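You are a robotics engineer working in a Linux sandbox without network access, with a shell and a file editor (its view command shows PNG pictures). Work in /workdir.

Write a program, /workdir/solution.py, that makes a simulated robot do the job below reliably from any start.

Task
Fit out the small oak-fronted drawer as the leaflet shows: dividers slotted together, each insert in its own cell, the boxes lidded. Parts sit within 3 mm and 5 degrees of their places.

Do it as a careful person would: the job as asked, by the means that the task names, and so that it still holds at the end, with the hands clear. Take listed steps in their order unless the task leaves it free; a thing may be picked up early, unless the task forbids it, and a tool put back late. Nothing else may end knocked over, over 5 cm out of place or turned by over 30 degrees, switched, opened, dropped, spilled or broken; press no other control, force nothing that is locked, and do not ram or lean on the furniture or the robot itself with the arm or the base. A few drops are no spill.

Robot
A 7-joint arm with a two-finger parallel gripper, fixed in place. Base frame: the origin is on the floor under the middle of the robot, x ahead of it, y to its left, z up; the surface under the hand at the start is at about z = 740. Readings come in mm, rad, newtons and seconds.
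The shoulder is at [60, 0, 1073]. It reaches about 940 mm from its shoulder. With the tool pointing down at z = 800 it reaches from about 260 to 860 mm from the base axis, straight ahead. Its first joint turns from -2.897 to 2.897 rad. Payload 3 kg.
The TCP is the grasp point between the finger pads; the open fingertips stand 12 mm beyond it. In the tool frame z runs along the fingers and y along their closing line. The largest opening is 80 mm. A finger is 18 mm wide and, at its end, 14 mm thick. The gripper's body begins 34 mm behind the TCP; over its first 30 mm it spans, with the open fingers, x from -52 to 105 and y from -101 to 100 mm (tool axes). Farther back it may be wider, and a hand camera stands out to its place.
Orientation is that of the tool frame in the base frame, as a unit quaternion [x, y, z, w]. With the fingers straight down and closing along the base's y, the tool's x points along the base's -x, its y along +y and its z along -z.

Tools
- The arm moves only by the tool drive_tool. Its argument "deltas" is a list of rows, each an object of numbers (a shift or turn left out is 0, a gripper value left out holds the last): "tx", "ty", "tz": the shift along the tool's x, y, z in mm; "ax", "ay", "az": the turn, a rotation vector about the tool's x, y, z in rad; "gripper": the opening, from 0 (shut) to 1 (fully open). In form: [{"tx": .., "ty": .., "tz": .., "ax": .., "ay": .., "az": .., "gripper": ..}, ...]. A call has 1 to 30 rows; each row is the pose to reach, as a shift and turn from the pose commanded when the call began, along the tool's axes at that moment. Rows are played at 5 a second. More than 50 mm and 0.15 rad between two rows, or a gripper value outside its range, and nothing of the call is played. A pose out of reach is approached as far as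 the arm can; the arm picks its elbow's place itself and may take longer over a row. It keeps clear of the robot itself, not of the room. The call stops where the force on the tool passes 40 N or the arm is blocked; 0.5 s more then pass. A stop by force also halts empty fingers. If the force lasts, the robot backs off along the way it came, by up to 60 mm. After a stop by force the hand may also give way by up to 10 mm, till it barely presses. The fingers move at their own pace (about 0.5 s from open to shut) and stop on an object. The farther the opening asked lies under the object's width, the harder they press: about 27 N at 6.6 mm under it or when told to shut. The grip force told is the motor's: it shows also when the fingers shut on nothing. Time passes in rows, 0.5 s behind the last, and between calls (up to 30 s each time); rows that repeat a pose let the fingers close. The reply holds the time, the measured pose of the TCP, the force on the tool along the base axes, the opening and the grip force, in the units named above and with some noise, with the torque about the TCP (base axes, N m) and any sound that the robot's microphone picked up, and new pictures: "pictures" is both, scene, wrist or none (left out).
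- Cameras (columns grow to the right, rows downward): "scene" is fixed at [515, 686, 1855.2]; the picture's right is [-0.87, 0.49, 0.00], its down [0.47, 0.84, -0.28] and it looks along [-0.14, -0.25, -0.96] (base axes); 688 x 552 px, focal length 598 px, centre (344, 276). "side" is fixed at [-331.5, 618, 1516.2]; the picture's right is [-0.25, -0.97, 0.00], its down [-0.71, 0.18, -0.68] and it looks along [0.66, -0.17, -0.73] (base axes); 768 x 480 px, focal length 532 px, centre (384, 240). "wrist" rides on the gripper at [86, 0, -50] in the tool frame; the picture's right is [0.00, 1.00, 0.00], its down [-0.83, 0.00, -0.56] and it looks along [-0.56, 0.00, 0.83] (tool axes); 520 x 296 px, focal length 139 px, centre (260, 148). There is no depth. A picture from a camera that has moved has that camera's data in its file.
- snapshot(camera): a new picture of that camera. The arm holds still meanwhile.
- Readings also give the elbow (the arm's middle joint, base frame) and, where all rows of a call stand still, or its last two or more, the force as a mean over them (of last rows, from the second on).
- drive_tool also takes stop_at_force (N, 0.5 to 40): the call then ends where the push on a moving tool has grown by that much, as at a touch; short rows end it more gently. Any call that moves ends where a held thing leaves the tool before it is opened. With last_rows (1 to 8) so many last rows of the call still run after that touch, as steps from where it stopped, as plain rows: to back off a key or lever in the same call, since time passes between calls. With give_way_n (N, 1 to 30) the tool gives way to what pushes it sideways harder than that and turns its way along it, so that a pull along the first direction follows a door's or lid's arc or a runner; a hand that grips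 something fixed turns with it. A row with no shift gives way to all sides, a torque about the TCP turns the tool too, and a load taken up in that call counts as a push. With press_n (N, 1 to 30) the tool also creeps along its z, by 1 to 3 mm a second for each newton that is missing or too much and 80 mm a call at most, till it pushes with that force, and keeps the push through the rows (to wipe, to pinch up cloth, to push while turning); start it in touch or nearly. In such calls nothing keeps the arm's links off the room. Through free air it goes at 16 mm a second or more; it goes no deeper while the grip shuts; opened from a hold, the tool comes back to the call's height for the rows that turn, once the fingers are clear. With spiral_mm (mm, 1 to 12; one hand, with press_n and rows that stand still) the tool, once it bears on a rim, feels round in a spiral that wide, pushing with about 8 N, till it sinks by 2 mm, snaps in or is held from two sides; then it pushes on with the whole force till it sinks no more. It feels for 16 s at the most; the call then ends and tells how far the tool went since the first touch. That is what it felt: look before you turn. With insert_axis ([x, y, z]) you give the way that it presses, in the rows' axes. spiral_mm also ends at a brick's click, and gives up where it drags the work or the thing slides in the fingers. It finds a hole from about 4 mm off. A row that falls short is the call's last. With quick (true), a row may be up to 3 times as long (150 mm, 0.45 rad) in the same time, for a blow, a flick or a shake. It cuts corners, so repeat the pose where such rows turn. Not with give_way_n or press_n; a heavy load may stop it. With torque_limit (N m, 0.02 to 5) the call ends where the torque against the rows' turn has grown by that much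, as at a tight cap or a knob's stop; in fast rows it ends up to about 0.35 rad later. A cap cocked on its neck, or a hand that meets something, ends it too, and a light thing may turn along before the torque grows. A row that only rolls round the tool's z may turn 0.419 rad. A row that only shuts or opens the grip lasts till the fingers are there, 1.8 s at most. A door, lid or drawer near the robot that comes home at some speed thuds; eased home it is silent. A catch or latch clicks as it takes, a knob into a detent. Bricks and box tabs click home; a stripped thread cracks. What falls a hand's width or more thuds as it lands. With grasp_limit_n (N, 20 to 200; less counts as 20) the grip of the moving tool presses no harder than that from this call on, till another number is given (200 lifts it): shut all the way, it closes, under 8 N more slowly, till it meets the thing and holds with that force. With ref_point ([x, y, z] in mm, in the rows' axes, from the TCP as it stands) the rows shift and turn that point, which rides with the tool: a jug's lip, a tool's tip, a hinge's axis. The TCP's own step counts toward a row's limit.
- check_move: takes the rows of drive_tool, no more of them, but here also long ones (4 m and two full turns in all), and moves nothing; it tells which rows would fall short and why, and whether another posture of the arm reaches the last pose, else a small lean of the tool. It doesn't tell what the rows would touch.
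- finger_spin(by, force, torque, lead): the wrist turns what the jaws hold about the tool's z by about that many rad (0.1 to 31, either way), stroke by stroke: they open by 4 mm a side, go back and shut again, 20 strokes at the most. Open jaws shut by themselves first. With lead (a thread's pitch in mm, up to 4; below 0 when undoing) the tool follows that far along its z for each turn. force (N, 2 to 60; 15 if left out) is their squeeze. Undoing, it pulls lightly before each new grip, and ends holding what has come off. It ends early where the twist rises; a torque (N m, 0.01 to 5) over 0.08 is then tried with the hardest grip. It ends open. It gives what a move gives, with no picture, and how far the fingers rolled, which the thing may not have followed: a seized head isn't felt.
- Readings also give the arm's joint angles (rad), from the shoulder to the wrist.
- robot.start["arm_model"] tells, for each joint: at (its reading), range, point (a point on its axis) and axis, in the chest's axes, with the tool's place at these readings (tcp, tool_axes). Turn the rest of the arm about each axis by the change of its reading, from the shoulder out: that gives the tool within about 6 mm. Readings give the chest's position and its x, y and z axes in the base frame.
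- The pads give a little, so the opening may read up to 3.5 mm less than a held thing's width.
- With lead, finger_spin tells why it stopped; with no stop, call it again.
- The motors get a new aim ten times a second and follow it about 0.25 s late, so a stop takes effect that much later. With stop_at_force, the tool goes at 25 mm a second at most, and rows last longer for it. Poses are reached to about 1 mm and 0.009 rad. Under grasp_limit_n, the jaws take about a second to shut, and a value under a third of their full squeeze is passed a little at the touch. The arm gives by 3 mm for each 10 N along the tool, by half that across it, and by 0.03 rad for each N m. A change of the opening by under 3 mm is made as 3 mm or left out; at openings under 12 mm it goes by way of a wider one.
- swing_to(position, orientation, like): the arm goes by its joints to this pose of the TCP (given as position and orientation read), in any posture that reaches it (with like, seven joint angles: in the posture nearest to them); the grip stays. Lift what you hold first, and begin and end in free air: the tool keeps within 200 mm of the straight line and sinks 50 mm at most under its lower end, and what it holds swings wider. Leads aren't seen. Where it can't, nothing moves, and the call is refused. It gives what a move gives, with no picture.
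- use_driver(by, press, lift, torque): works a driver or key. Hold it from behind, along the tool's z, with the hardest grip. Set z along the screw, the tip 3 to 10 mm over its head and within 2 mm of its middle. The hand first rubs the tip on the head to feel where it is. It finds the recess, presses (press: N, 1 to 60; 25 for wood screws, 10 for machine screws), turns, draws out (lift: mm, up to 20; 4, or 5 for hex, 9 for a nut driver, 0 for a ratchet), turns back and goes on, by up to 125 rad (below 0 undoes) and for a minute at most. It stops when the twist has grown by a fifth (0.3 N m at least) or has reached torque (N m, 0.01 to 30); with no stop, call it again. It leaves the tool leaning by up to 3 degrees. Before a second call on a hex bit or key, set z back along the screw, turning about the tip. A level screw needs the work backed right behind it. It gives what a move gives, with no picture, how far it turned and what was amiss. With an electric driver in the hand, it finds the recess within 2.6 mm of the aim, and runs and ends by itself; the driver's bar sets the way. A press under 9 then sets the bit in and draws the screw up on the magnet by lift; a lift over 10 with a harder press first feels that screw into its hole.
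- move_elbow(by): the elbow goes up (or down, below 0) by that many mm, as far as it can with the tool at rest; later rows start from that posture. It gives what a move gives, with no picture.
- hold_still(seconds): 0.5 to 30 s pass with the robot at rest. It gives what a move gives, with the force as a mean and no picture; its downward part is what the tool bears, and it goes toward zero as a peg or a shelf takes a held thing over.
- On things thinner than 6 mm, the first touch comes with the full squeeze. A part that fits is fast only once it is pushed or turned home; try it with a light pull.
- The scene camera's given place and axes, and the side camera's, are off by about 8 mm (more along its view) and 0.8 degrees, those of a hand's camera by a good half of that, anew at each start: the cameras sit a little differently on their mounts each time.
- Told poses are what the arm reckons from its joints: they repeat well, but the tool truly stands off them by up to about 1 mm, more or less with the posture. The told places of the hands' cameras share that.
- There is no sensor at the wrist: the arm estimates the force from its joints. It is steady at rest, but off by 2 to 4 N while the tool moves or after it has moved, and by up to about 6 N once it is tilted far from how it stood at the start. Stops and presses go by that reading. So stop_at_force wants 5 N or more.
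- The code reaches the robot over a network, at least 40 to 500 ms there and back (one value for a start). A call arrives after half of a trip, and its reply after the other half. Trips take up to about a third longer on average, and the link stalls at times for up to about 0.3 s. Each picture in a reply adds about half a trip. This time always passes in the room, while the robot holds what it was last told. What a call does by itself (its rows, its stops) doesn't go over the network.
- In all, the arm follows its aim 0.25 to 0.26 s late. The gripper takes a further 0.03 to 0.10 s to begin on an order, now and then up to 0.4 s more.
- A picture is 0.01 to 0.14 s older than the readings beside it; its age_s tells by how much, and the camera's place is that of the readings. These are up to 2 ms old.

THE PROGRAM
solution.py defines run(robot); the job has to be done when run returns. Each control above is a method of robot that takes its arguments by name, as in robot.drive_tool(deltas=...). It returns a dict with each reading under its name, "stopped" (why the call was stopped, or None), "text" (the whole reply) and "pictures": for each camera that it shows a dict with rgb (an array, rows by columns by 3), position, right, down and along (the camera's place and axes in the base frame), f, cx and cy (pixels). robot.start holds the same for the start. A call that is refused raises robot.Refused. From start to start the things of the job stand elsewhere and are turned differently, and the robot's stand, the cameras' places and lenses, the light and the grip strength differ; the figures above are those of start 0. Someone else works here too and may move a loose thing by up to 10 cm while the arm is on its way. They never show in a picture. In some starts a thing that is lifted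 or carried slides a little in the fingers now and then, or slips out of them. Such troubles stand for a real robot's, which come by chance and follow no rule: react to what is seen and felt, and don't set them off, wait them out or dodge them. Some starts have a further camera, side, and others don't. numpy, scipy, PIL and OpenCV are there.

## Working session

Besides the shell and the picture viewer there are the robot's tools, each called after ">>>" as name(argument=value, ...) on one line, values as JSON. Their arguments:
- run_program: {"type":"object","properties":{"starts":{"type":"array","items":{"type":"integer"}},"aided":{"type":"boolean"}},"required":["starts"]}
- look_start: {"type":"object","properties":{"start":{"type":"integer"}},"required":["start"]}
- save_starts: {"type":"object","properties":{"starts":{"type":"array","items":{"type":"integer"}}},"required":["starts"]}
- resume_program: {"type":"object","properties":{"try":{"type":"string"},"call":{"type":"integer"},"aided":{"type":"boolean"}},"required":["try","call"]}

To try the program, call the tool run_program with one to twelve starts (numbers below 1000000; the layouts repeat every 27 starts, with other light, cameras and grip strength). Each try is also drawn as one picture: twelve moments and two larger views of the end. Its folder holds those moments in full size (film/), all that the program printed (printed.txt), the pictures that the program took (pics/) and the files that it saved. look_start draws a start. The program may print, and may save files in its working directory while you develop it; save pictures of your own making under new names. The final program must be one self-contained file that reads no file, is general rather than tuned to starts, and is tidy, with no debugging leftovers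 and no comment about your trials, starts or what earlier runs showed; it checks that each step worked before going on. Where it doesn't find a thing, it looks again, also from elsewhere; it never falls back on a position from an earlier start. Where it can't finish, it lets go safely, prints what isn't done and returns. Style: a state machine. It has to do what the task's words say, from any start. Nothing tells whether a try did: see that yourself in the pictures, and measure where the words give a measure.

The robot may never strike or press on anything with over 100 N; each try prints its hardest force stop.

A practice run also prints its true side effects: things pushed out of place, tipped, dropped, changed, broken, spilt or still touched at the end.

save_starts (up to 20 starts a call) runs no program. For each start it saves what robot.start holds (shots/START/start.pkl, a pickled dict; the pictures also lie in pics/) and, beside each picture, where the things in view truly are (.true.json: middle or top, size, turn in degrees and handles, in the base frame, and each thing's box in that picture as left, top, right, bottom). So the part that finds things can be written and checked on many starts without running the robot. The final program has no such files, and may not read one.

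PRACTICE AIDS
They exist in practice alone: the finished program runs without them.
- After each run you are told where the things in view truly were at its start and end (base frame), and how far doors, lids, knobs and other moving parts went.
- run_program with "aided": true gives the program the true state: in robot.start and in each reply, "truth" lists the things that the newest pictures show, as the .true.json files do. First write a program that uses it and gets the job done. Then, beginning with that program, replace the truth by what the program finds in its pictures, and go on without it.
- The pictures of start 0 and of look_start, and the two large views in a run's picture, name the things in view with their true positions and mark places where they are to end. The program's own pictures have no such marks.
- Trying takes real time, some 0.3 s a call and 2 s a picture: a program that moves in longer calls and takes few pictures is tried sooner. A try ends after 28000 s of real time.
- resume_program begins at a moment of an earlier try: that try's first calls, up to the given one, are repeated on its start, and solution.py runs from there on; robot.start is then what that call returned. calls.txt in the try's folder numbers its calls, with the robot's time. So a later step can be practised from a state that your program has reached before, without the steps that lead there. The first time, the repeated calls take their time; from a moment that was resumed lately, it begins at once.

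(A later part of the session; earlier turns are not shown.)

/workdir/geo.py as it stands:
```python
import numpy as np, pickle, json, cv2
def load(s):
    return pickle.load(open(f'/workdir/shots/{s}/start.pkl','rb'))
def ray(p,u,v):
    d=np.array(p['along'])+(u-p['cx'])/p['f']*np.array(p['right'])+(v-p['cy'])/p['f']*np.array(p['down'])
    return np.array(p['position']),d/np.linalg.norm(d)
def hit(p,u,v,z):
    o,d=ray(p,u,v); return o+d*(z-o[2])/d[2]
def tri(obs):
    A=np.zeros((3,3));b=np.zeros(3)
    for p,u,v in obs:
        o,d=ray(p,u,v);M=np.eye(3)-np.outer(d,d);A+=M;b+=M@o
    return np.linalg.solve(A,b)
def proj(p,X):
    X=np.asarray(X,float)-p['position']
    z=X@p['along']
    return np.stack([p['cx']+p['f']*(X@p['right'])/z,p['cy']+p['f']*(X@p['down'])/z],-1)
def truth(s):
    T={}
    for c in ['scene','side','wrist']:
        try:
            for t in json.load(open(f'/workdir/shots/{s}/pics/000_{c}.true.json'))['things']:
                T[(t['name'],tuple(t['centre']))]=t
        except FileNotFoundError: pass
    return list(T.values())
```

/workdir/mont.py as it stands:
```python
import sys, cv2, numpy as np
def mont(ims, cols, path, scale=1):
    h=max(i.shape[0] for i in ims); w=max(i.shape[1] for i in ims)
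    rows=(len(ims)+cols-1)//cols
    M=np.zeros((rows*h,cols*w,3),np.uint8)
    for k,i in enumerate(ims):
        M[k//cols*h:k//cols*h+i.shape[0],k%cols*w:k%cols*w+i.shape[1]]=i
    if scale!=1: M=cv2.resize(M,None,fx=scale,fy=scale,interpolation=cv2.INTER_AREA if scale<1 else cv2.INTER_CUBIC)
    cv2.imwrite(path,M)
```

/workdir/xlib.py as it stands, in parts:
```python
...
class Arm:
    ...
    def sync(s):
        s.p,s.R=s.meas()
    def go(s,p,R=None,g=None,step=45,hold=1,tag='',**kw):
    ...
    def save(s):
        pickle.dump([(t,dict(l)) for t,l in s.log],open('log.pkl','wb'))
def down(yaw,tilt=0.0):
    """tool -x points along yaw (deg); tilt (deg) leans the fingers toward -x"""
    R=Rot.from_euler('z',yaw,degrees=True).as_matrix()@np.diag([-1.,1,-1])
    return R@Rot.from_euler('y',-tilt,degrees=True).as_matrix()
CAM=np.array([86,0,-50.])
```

>>> run_program(starts=[0], aided=true)

```text
start 0: the program ran to its end; ended at 63 s after 28 calls; force stops 0; side effects: none; picture: runs/004_start0/film.png
truly, at the start (base frame, mm): long divider middle [108.0, 740.0, 766.0], turned 45.0 degrees; long divider middle [197.0, 651.0, 766.0], turned 45.0 degrees; short divider middle [79.0, 770.0, 766.0], turned 45.0 degrees; short divider middle [138.0, 711.0, 766.0], turned 45.0 degrees; short divider middle [168.0, 681.0, 766.0], turned 45.0 degrees; walnut box middle [787.0, 499.0, 768.0], turned 119.0 degrees; walnut lid middle [380.0, 222.0, 754.0], turned 126.0 degrees; walnut box middle [600.0, 53.0, 768.0], turned 58.0 degrees; walnut lid middle [506.0, 100.0, 754.0], turned 52.0 degrees; walnut box middle [713.0, 213.0, 768.0], turned -29.0 degrees; walnut lid middle [665.0, 117.0, 754.0], turned 46.0 degrees; steel brush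 cup middle [534.0, 360.0, 783.0], turned 65.0 degrees; cherry lipstick block middle [471.0, 264.0, 774.0], turned -144.0 degrees; steel brush cup middle [702.0, 322.0, 783.0], turned 51.0 degrees; cherry lipstick block middle [613.0, 172.0, 774.0], turned -42.0 degrees; black ring stand middle [584.0, 254.0, 776.0], turned -38.0 degrees
truly, at the end (base frame, mm): long divider middle [108.0, 740.0, 766.0], turned 45.0 degrees; long divider middle [197.0, 651.0, 766.0], turned 45.0 degrees; short divider middle [79.0, 770.0, 766.0], turned 45.0 degrees; short divider middle [138.0, 711.0, 766.0], turned 45.0 degrees; short divider middle [168.0, 681.0, 766.0], turned 45.0 degrees; walnut box middle [787.0, 499.0, 768.0], turned 119.0 degrees; walnut lid middle [380.0, 222.0, 754.0], turned 126.0 degrees; walnut box middle [600.0, 53.0, 768.0], turned 58.0 degrees; walnut lid middle [506.0, 100.0, 754.0], turned 52.0 degrees; walnut box middle [713.0, 213.0, 768.0], turned -29.0 degrees; walnut lid middle [665.0, 117.0, 754.0], turned 46.0 degrees; steel brush cup middle [534.0, 360.0, 783.0], turned 65.0 degrees; cherry lipstick block middle [471.0, 264.0, 774.0], turned -144.0 degrees; steel brush cup middle [702.0, 322.0, 783.0], turned 51.0 degrees; cherry lipstick block middle [613.0, 172.0, 774.0], turned -42.0 degrees; black ring stand middle [584.0, 254.0, 776.0], turned -38.0 degrees
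.17, 0.19] gap 80.0 0.0 None q [0.686, 0.805, 0.365, 1.438, -0.131, 1.524, 0.286]
 t 33.5 to [385. 500. 900.] err [-0.3  0.1 -0.1] [ 0.0026  0.0011 -0.0031] F [1.3, -0.9, 1.0] T [0.45, 0.25, 0.09] gap 80.0 0.0 None q [0.901, 0.37, 0.096, 2.042, -0.051, 0.73, 1.819]
 t 37.2 to [138. 711. 900.] err [-0.4  0.2  0. ] [-0.0045  0.0003  0.0005] F [1.2, -1.3, 0.4] T [0.27, 0.16, 0.19] gap 80.0 0.1 None q [1.141, 0.747, 0.414, 1.475, -0.333, 0.993, 0.855]
 t 38.9 to [138. 711. 830.] err [ 0.3  0.4 -0.3] [-0.0026  0.0011  0.0005] F [0.9, -0.1, 0.9] T [0.5, 0.14, 0.06] gap 80.0 0.1 None q [1.164, 0.857, 0.377, 1.471, -0.368, 0.887, 0.873]
 t 42.5 to [138. 711. 840.] err [0.3 0.8 0.3] [-0.0018  0.0008  0.0014] F [-0.7, -1.9, -0.5] T [0.31, 0.17, -0.08] gap 80.0 0.1 None q [0.979, 0.922, 0.632, 1.457, -0.609, 0.963, -0.583]
 t 44.0 to [ 90. 759. 840.] err [ 0.3  0.7 -0.1] [-0.0018  0.0008 -0.0005] F [-0.7, -1.3, -0.6] T [0.25, -0.03, 0.16] gap 80.0 0.0 None q [1.148, 1.065, 0.611, 1.166, -0.6, 1.084, -0.569]
 t 45.9 to [200. 649. 860.] err [ 0.4 -0.2  0.2] [0.0049 0.001  0.0004] F [0.3, -2.2, 1.2] T [0.46, 0.12, -0.08] gap 80.0 0.0 None q [0.565, 0.796, 0.819, 1.855, -0.534, 0.632, -0.754]
 t 49.5 to [200. 649. 930.] err [ 0.   0.4 -0.1] [-0.0008  0.0018 -0.0014] F [1.8, -2.7, 0.1] T [0.44, 0.33, 0.07] gap 80.0 0.0 None q [0.951, 0.553, 0.468, 1.73, -0.297, 0.932, 0.756]
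 t 52.8 to [380. 222. 930.] err [-0.7  0.1  0. ] [-0.0012  0.0038  0.    ] F [0.5, -2.2, -0.6] T [0.48, 0.27, 0.17] gap 80.0 0.0 None q [0.41, -0.232, 0.209, 2.74, 0.086, 0.634, -0.084]
 t 54.4 to [380. 222. 850.] err [ 0.  -0.1  0.2] [-0.0012  0.0038  0.    ] F [-1.1, -1.4, 1.2] T [0.36, 0.04, -0.02] gap 80.0 0.0 None q [0.382, 0.021, 0.222, 2.759, -0.01, 0.367, -0.016]
 t 56.2 to [471. 264. 870.] err [ 0.2 -0.8 -0.1] [-0.0019  0.0057  0.    ] F [-0.1, -2.0, -2.0] T [0.42, -0.01, -0.12] gap 80.0 0.0 None q [0.367, 0.185, 0.195, 2.438, -0.07, 0.529, -0.009]
 t 58.1 to [584. 254. 870.] err [ 0.1  0.2 -0.1] [ 0.0027  0.0036 -0.0008] F [2.0, 0.5, 0.3] T [0.25, 0.31, -0.03] gap 80.0 0.0 None q [0.264, 0.4, 0.188, 2.1, -0.113, 0.654, -0.38]
 t 60.3 to [600.  53. 870.] err [-0.5  0.3 -0.1] [-0.0025 -0.0037 -0.0035] F [-0.8, -1.5, -1.1] T [0.37, 0.17, 0.04] gap 80.0 0.1 None q [-0.033, 0.302, 0.127, 2.253, -0.072, 0.586, -0.86]
 t 62.9 to [534. 360. 890.] err [0.2 0.3 0.5] [ 0.0032  0.0031 -0.0019] F [0.7, 0.2, 0.1] T [0.29, -0.01, 0.15] gap 80.0 0.0 None q [0.436, 0.393, 0.218, 2.047, -0.122, 0.714, 0.103]
```

```bash
cd /workdir; ls runs/004_start0 runs/004_start0/pics; head -c 2500 runs/004_start0/printed.txt; head -5 runs/004_start0/calls.txt | cut -c1-400; python3 -c "
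from mont import *
import glob
fs=sorted(glob.glob('runs/004_start0/pics/*wrist.png'))
ims=[cv2.imread(f)[::-1,::-1] for f in fs[1:13]]
mont(ims,3,f'v/a.png',1.25)
"
```

```text
runs/004_start0:
calls.txt
film
film.png
log.pkl
pics
printed.txt
solution.py

runs/004_start0/pics:
000_scene.json
000_scene.png
000_side.json
000_side.png
000_wrist.json
000_wrist.png
001_wrist.json
001_wrist.png
002_wrist.json
002_wrist.png
004_wrist.json
004_wrist.png
005_wrist.json
005_wrist.png
006_wrist.json
006_wrist.png
008_wrist.json
008_wrist.png
009_wrist.json
009_wrist.png
010_wrist.json
010_wrist.png
012_wrist.json
012_wrist.png
013_wrist.json
013_wrist.png
014_wrist.json
014_wrist.png
016_wrist.json
016_wrist.png
017_scene.json
017_scene.png
017_wrist.json
017_wrist.png
018_wrist.json
018_wrist.png
019_wrist.json
019_wrist.png
020_wrist.json
020_wrist.png
022_scene.json
022_scene.png
022_wrist.json
022_wrist.png
023_wrist.json
023_wrist.png
024_wrist.json
024_wrist.png
026_wrist.json
026_wrist.png
027_wrist.json
027_wrist.png
028_wrist.json
028_wrist.png
030_wrist.json
030_wrist.png
031_wrist.json
031_wrist.png
032_wrist.json
032_wrist.png
034_wrist.json
034_wrist.png
035_wrist.json
035_wrist.png
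036_wrist.json
036_wrist.png
leaf t 3.3 to [448.4 751.1 989.9] err [-0.2 -0.1 -0.3] [ 0.0007  0.0012 -0.004 ] F [0.4, -1.0, 0.5] T [0.15, 0.42, 0.21] gap 80.0 0.0 None q [0.944, 0.86, 0.239, 1.148, -0.332, 0.7, 0.278]
leaf t 5.1 to [532.1 696.4 989.9] err [ 0.1 -0.3 -0. ] [ 0.0007  0.0012 -0.004 ] F [-0.3, -0.5, 0.1] T [0.23, 0.28, -0.03] gap 80.0 0.0 None q [0.791, 0.843, 0.274, 1.19, -0.281, 0.674, 0.12]
leaf t 7.1 to [615.8 641.7 989.9] err [0.5 0.4 0.2] [ 0.0007  0.0012 -0.004 ] F [1.1, -1.5, -1.4] T [0.14, 0.22, 0.15] gap 80.0 0.1 None q [0.656, 0.888, 0.305, 1.117, -0.232, 0.707, -0.051]
leaf t 8.9 to [699.5 587.  989.9] err [ 0.4 -0.4 -0.4] [-0.0014  0.0001 -0.0027] F [0.7, -1.1, 1.7] T [0.2, 0.3, 0.32] gap 80.0 0.0 None q [0.553, 1.007, 0.33, 0.908, -0.188, 0.808, -0.218]
leaf t 10.5 to [680.5 555.3 924.6] err [-0.  -0.3  0.5] [ 0.0005  0.0006 -0.0013] F [1.6, -2.1, -0.9] T [0.23, 0.38, 0.31] gap 80.0 0.0 None q [0.485, 0.909, 0.33, 1.26, -0.192, 0.56, -0.216]
leaf t 12.4 to [596.8 610.  924.6] err [-0.1 -0.3  0.2] [ 0.0005  0.0006 -0.0013] F [0.9, -1.8, -1.0] T [0.28, 0.3, 0.23] gap 80.0 0.1 None q [0.623, 0.824, 0.281, 1.405, -0.232, 0.482, -0.04]
leaf t 14.3 to [513.1 664.7 924.6] err [ 0.2 -0.2  0.2] [ 0.0005  0.0006 -0.0013] F [-0.7, -1.4, 1.5] T [-0.03, 0.12, 0.13] gap 80.0 0.0 None q [0.791, 0.787, 0.222, 1.456, -0.278, 0.456, 0.143]
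leaf t 16.1 to [429.4 719.4 924.6] err [-0.3 -0.2  0.5] [-0.001   0.0003 -0.0044] F [-0.1, 0.0, -1.5] T [0.29, 0.13, 0.05] gap 80.0 0.1 None q [0.967, 0.796, 0.164, 1.426, -0.325, 0.478, 0.321]
leaf t 17.6 to [409.2 685.6 855. ] err [ 0.2 -0.   0.6] [ 0.0018 -0.0009 -0.0033] F [-0.4, 0.0, -1.3] T [0.06, 0.1, 0.14] gap 80.0 0.1 None q [0.993, 0.799, 0.103, 1.616, -0.374, 0.279, 0.394]
leaf t 19.4 to [492.9 630.9 855. ] err [0.1 0.2 0.2] [ 0.0005  0.0006 -0.0013] F [0.7, -2.8, 1.1] T [0.24, 0.28, 0.4] gap 80.0 0.1 None q [0.785, 0.798, 0.188, 1.639, -0.344, 0.262, 0.208]
leaf t 21.3 to [576.6 576.2 855. ] err [ 0.  -0.1  0.3] [ 0.0005  0.0006 -0.0013] F [-0.5, -1.7, 0.1] T [0.2, 0.16, 0.12] gap 80.0 0.2 None q [0.581, 0.836, 0.279, 1.593, -0.309, 0.29, 0.012]
leaf t 23.1 to [660.3 521.5 855. ] err [ 0.1 -0.7  0.1] [-0.0012 -0.0004 -0.0017] F [0.5, -1.9, -1.8] T [0.32, 0.23, 0.2] gap 80.0 0.0 None q [0.408, 0.913, 0.358, 1.471, -0.276, 0.367, -0.182]
 t 25.8 to [380. 480. 980.] err [0.  0.6 0.3] [-0.0018 -0.0008  0.0005] F [-0.6, -1.8, 0.2] T [0.4, 0.13, 0.06] gap 80.0 0.1 None q [0.576, 0.208, 0.421, 2.068, -0.11, 0.887, 0.274]
 t 27.7 to [381 3.3 s drive_tool
2 5.1 s drive_tool
3 7.1 s drive_tool
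4 8.9 s drive_tool
5 10.5 s drive_tool
```

View /workdir/v/a.png

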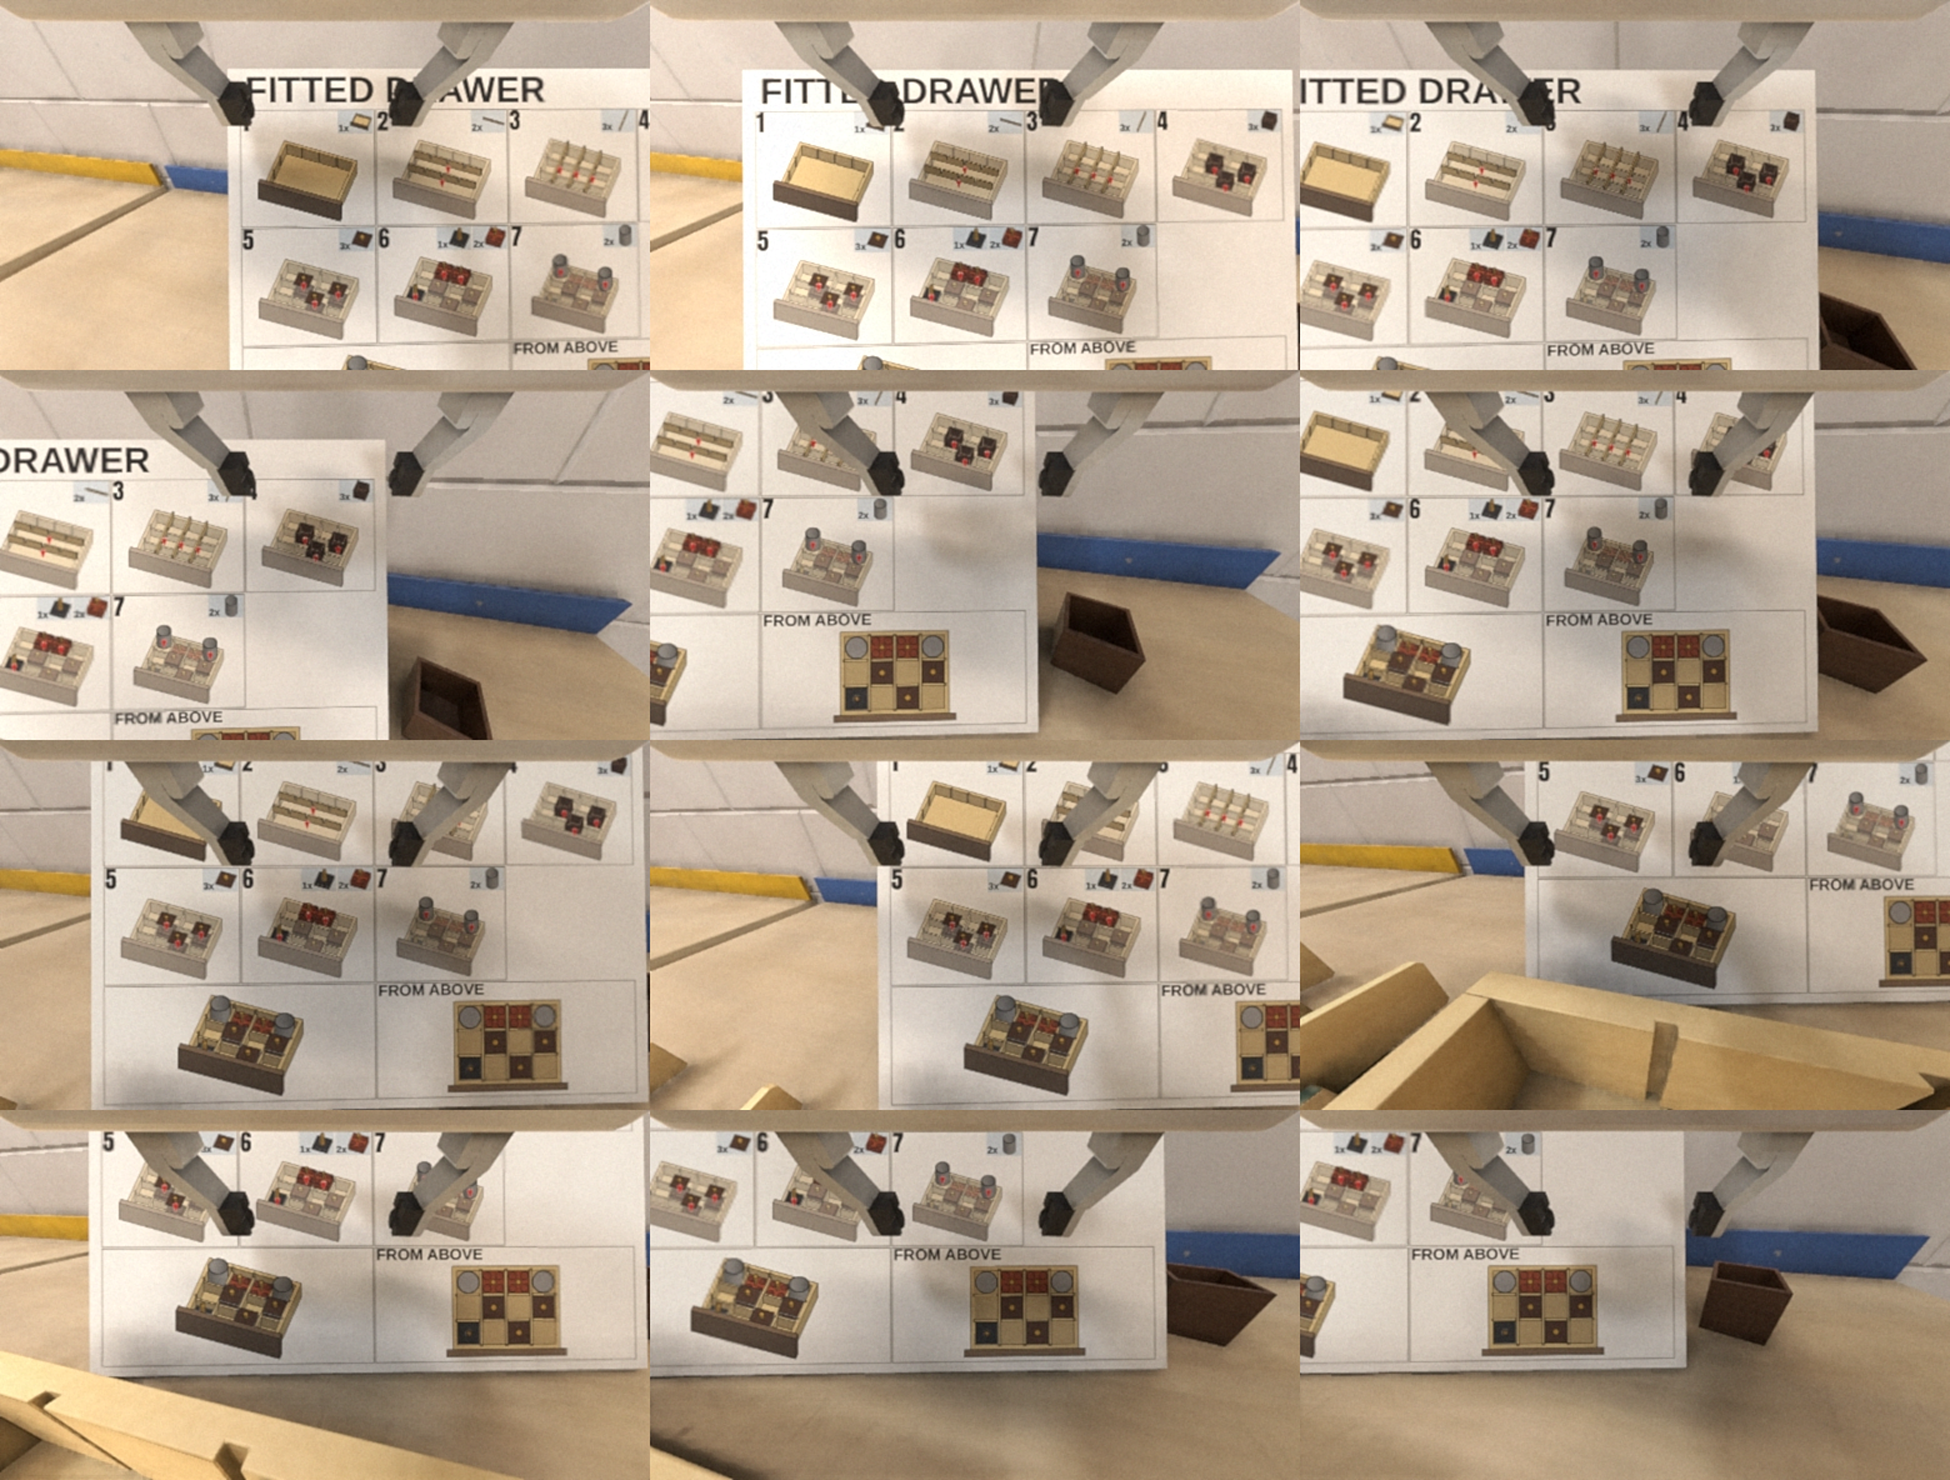

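```bash
cd /workdir; python3 -c "
from mont import *
import glob
fs=sorted(glob.glob('runs/004_start0/pics/*wrist.png'))
ims=[cv2.imread(f)[::-1,::-1] for f in fs[13:]]
mont(ims[:8],2,f'v/a.png',1.75)
mont(ims[8:],2,f'v/b.png',1.75)
"
```

```text
(no output)
```

View /workdir/v/a.png

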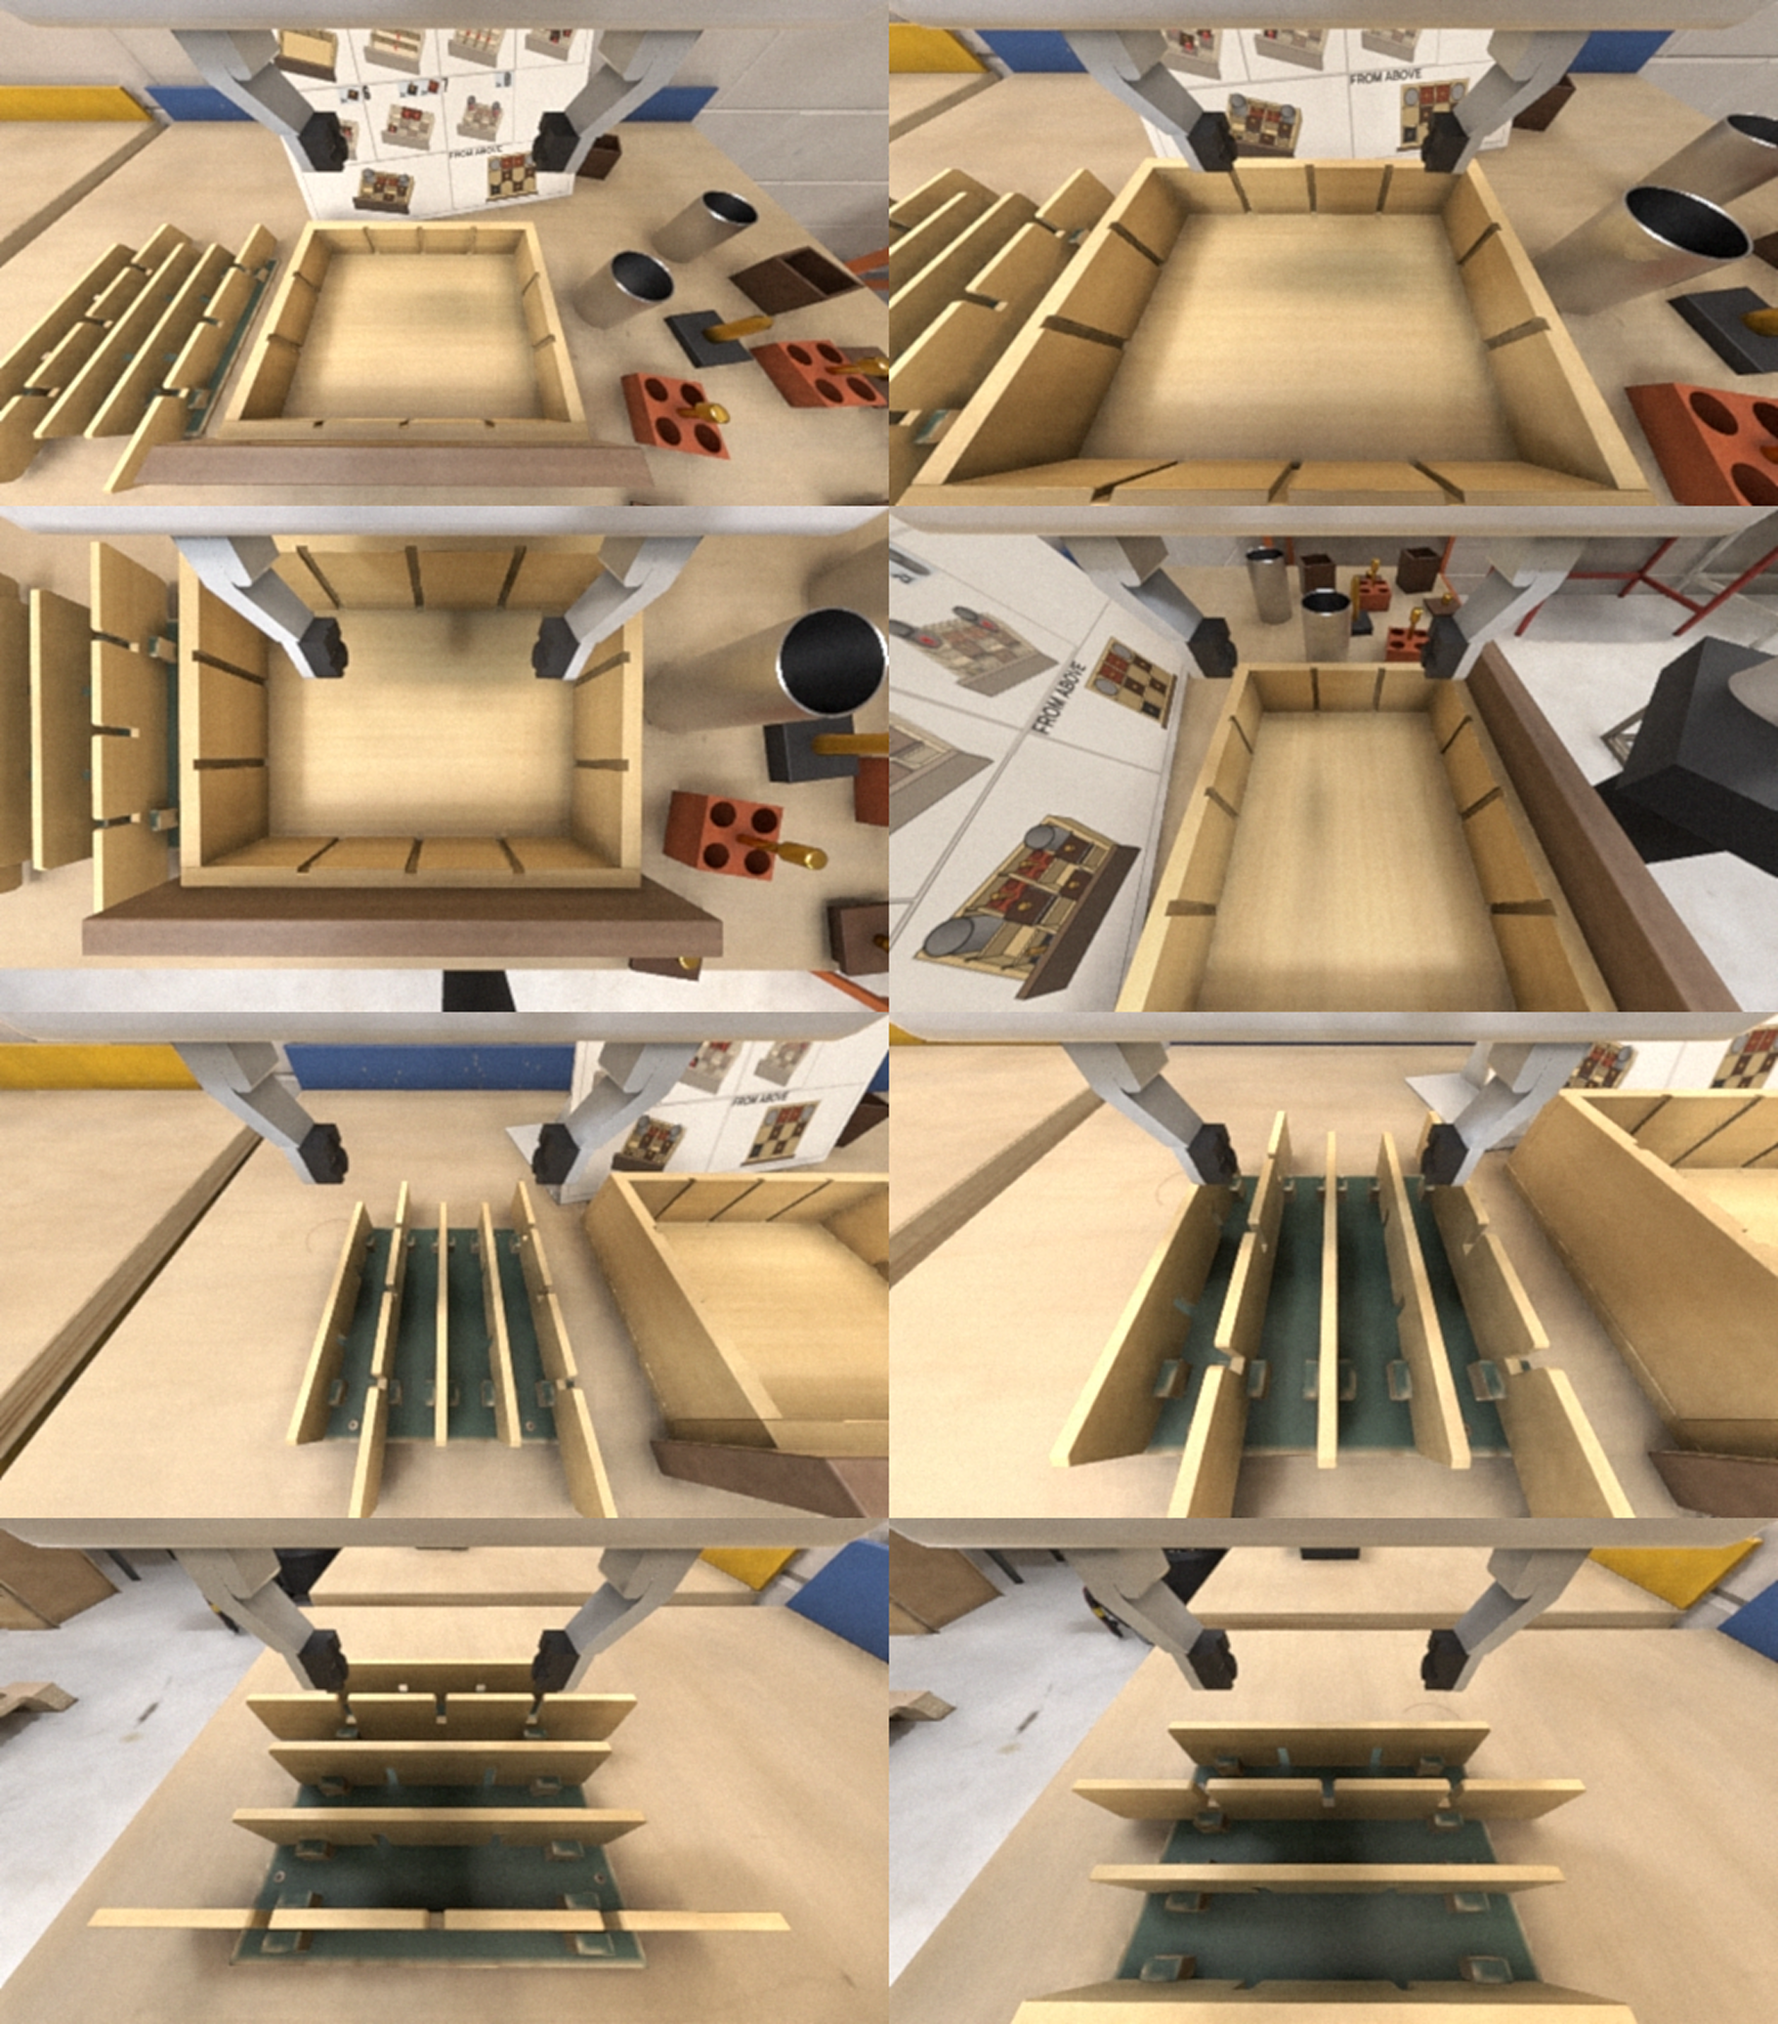

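View /workdir/v/b.png

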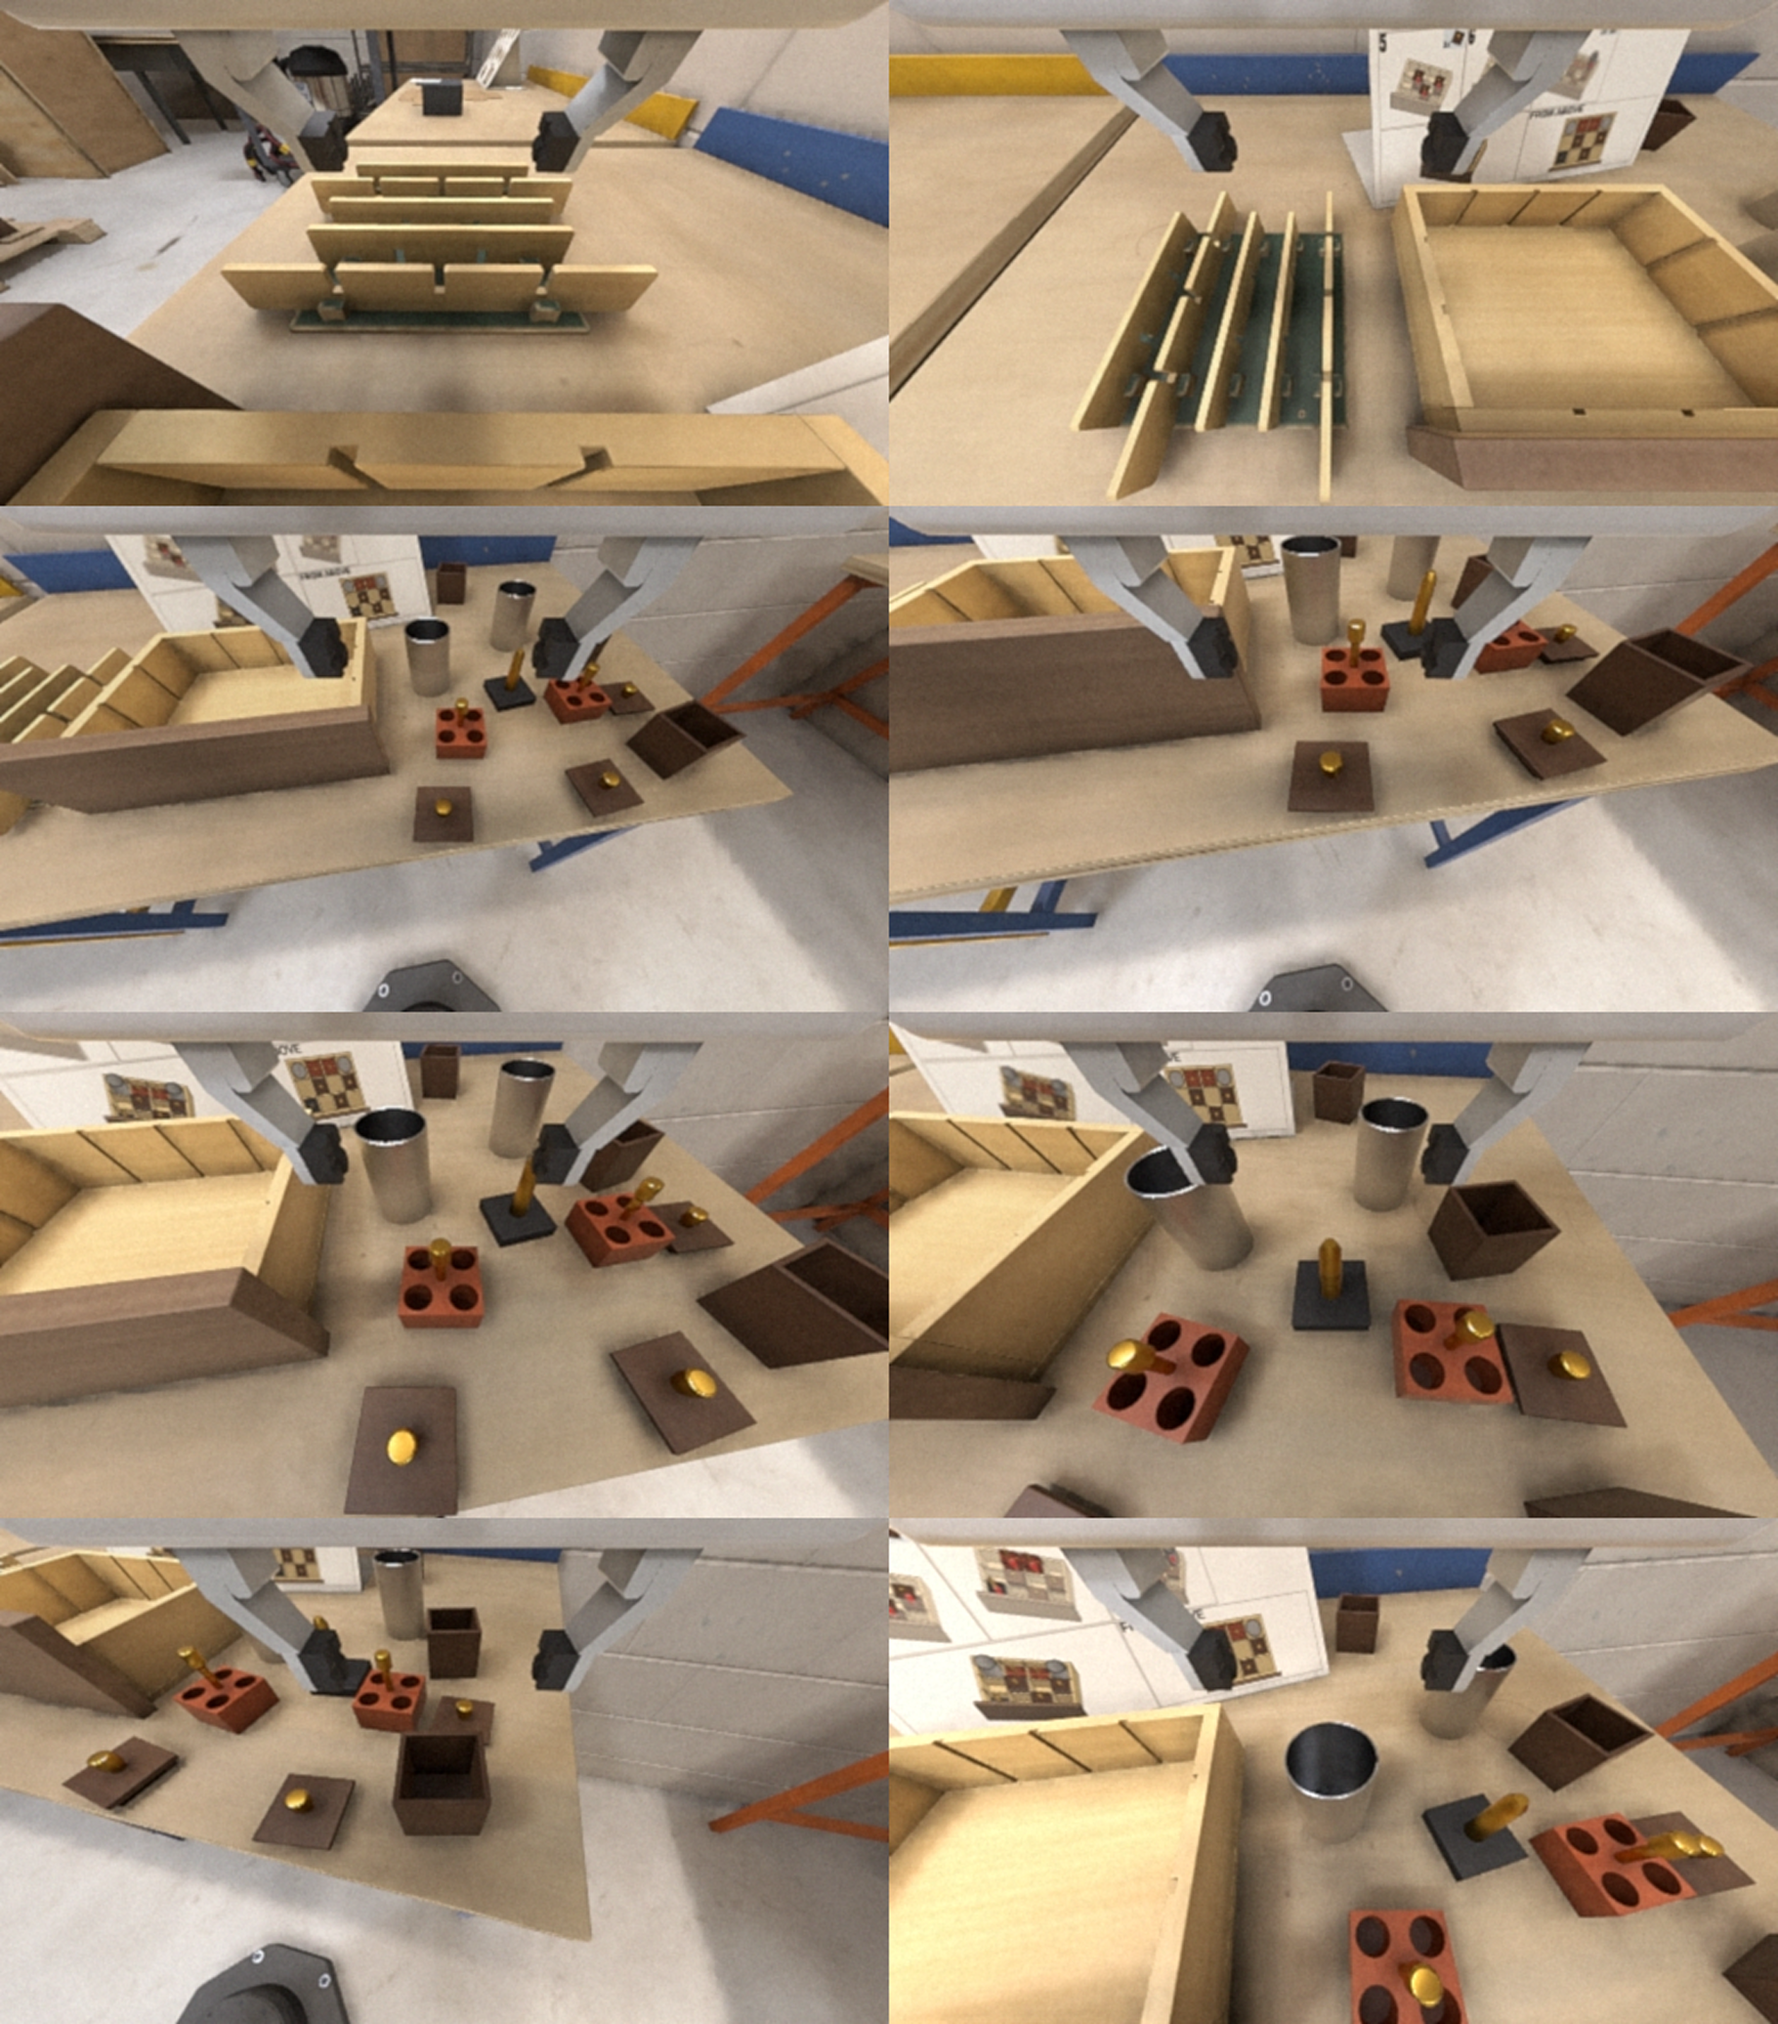

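```bash
cd /workdir; python3 -c "
from geo import *
from scipy.spatial.transform import Rotation as Rot
np.set_printoptions(precision=4,suppress=True,linewidth=200)
for s in range(0,40,4):
    d=load(s);w=d['pictures']['wrist'];R=np.array(d['arm_model']['tool_axes']).T
    R2=Rot.from_quat(d['orientation']).as_matrix()
    print(s,R2.T@(w['position']-d['position']),R2.T@w['along'],R2.T@w['right'],w['rgb'].shape,d['pictures']['scene']['rgb'].shape)
L=pickle.load(open('runs/004_start0/log.pkl','rb'))
print(L[0][1]['text']); print([k for k in L[0][1]]); print(L[0][1]['orientation'], L[0][1]['pictures']['wrist'].keys(), L[0][1]['pictures']['wrist']['along'])
A=[]
for t,l in L:
    w=l['pictures']['wrist'];R2=Rot.from_quat(l['orientation']).as_matrix()
    A.append(np.r_[R2.T@(w['position']-l['position']),R2.T@w['along'],R2.T@w['right']])
print(np.mean(A,0),np.std(A,0))
print(L[14][1]['truth'] if 'truth' in L[14][1] else None)
T=[]
for s in range(27):
    T=truth(s)
    print(s,[(t['name'].split()[-1],int(np.hypot(t['centre'][0]-60,t['centre'][1]))) for t in T if np.hypot(t['centre'][0]-60,t['centre'][1])>780])
" | cut -c1-400
```

```text
0 [ 86.5012  -0.527  -50.9   ] [-0.5631  0.0005  0.8264] [ 0.0002  1.     -0.0004] (296, 520, 3) (552, 688, 3)
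4 [ 85.599   -0.0273 -50.7716] [-0.561   0.0002  0.8277] [0.0011 1.     0.0006] (296, 520, 3) (552, 688, 3)
8 [ 86.2      0.0982 -50.9003] [-0.5637 -0.0005  0.826 ] [-0.0012  1.     -0.0001] (296, 520, 3) (552, 688, 3)
12 [ 85.9965   0.646  -50.9713] [-0.5615 -0.0028  0.8274] [-0.0017  1.      0.0024] (296, 520, 3) (552, 688, 3)
16 [ 85.9  -0.4 -50.9] [-0.5623 -0.0016  0.8269] [0.0001 1.     0.002 ] (296, 520, 3) (552, 688, 3)
20 [ 85.7   0.  -50.8] [-0.5616 -0.0008  0.8274] [0.0005 1.     0.0012] (296, 520, 3) (552, 688, 3)
24 [ 85.9  -0.1 -50.9] [-0.5616  0.0003  0.8274] [0.0005 1.     0.    ] (296, 520, 3) (552, 688, 3)
28 [ 86.3   0.6 -50.8] [-0.5627  0.0013  0.8267] [-0.0003  1.     -0.0018] (296, 520, 3) (552, 688, 3)
32 [ 85.6  -0.1 -51.1] [-0.5619  0.0002  0.8273] [-0.0003  1.     -0.0005] (296, 520, 3) (552, 688, 3)
36 [ 86.7015  -0.2733 -50.8267] [-0.5641  0.0016  0.8257] [ 0.0005  1.     -0.0017] (296, 520, 3) (552, 688, 3)
t: 3.3
position: [448.2, 751.0, 989.6]
orientation: [-0.461, 0.857, 0.11, 0.203]
contact_force: [0.4, -1.0, 0.5]
ft_torque: [0.15, 0.42, 0.21]
finger_gap: 80.0
grip_force: 0.0
joint angles: [0.944, 0.86, 0.239, 1.148, -0.332, 0.7, 0.278]
elbow: [214.9, 248.1, 1218.2]
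joints allow a turn about the tool's z of: [2.094, -4.189]
chest position: [0.0, -0.1, 1073.2]
chest axes: [[1.0, 0.0001, 0.0], [-0.0001, 1.0, 0.0], [0.0, 0.0, 1.0]]
['stopped', 'text', 't', 'position', 'orientation', 'contact_force', 'ft_torque', 'finger_gap', 'grip_force', 'joint angles', 'elbow', "joints allow a turn about the tool's z of", 'chest position', 'chest axes', 'truth', 'pictures']
[-0.461, 0.857, 0.11, 0.203] dict_keys(['position', 'right', 'down', 'along', 'f', 'cx', 'cy', 'age_s', 'rgb']) [ 0.4805  0.7302 -0.4857]
[ 86.5137  -0.1672 -51.0491  -0.5633   0.0005   0.8263   0.0011   1.       0.0001] [0.2032 0.2853 0.1972 0.0006 0.0008 0.0004 0.0008 0.     0.0009]
[{'name': 'long divider', 'centre': [108.0, 740.0, 766.0], 'size': [265.0, 6.0, 40.0], 'yaw': 45.0, 'tilt': 0, 'foot_top_z': [746.0, 786.0]}, {'name': 'long divider', 'centre': [197.0, 651.0, 766.0], 'size': [265.0, 6.0, 40.0], 'yaw': 45.0, 'tilt': 0, 'foot_top_z': [746.0, 786.0]}, {'name': 'short divider', 'centre': [79.0, 770.0, 766.0], 'size': [199.0, 6.0, 40.0], 'yaw': 45.0, 'tilt': 0, 'foot_t
0 [('box', 881)]
1 []
2 []
3 [('box', 850), ('box', 802), ('cup', 790)]
4 [('cup', 813)]
5 [('box', 795)]
6 [('box', 806)]
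7 [('box', 786), ('cup', 871), ('block', 828)]
8 [('box', 785), ('cup', 893)]
9 [('block', 845)]
10 [('box', 858), ('cup', 899)]
11 []
12 [('cup', 801), ('stand', 827)]
13 [('cup', 901), ('stand', 836)]
14 [('box', 814), ('box', 782)]
15 [('lid', 788), ('cup', 895), ('cup', 887), ('block', 782), ('stand', 803)]
16 [('box', 866), ('cup', 879), ('cup', 851)]
17 []
18 [('box', 786)]
19 [('cup', 860), ('cup', 788)]
20 [('cup', 787), ('cup', 872)]
21 [('box', 790), ('box', 783), ('cup', 834), ('block', 865)]
22 [('cup', 808)]
23 [('box', 872)]
24 [('lid', 781), ('box', 826)]
25 [('box', 820), ('cup', 792), ('cup', 847)]
26 [('box', 865), ('cup', 884)]
```

```bash
cd /workdir; cat xlib.py > solution.py; cat >> solution.py <<'E'
def run(robot):
    a=Arm(robot)
    sc=robot.start['pictures']['scene']
    def cam(c,yaw,tilt,tag,**k):
        R=down(yaw,tilt); a.go(np.array(c,float)-R@CAM,R,pictures='wrist',tag=tag,**k)
    D=np.array([385,463,0.])
    def at(yaw,back,z): return D+[-back*np.cos(np.radians(yaw)),-back*np.sin(np.radians(yaw)),z]
    for yaw,tilt,back,z in [(45,-34,20,1000),(45,-15,60,960),(45,0,70,930),(0,-15,50,960),(-45,-25,40,970),(-45,0,60,930),(-90,-15,50,980),(-135,-10,40,970),(-135,0,60,930),(-45,-15,40,1000),(45,-15,40,1000),(135,-15,40,960),(135,0,60,930),(90,-15,50,960)]:
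        cam(at(yaw,back,z),yaw,tilt,'drawer')
    D=np.array([138,711,0.])
    for yaw,tilt,back,z in [(45,-15,60,980),(45,-15,60,910),(135,-15,50,900),(90,-10,50,910),(0,-10,50,930),(-45,-5,60,920)]:
        cam(at(yaw,back,z),yaw,tilt,'rack')
    a.go([300,400,1050],down(45))
    for D in [np.array([471,264,0.]),np.array([584,254,0.]),np.array([506,100,0.]),np.array([600,53,0.])]:
        for yaw,tilt,back,z in [(30,0,86,930),(-20,0,86,920),(-80,0,86,920),(100,0,86,920)]:
            cam(at(yaw,back,z),yaw,tilt,'part')
    D=np.array([506,100,0.])
    cam(at(52,125,850),52,15,'lidside')
    cam(at(52,125,815),52,25,'lidside')
    a.go([400,100,1000],down(45))
    z=sc['down']; y=sc['right']; x=np.cross(y,z)
    p=sc['position']+450*sc['along']+40*z
    for k,R in enumerate([np.c_[x,y,z],np.c_[y,-x,z]]):
        print(R)
        try:
            robot.swing_to(position=list(map(float,p)),orientation=list(map(float,Rot.from_matrix(R).as_quat())))
        except robot.Refused as e: print(e); continue
        a.last=robot.hold_still(seconds=0.5); a.sync()
        a.go(p,R,pictures='both',tag='hand',g=1)
        a.go(p,R,pictures='both',tag='hand',g=0.3,hold=4)
        a.go(p,R,pictures='both',tag='hand',g=0,hold=4)
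    a.save()
E
```

```text
(no output)
```

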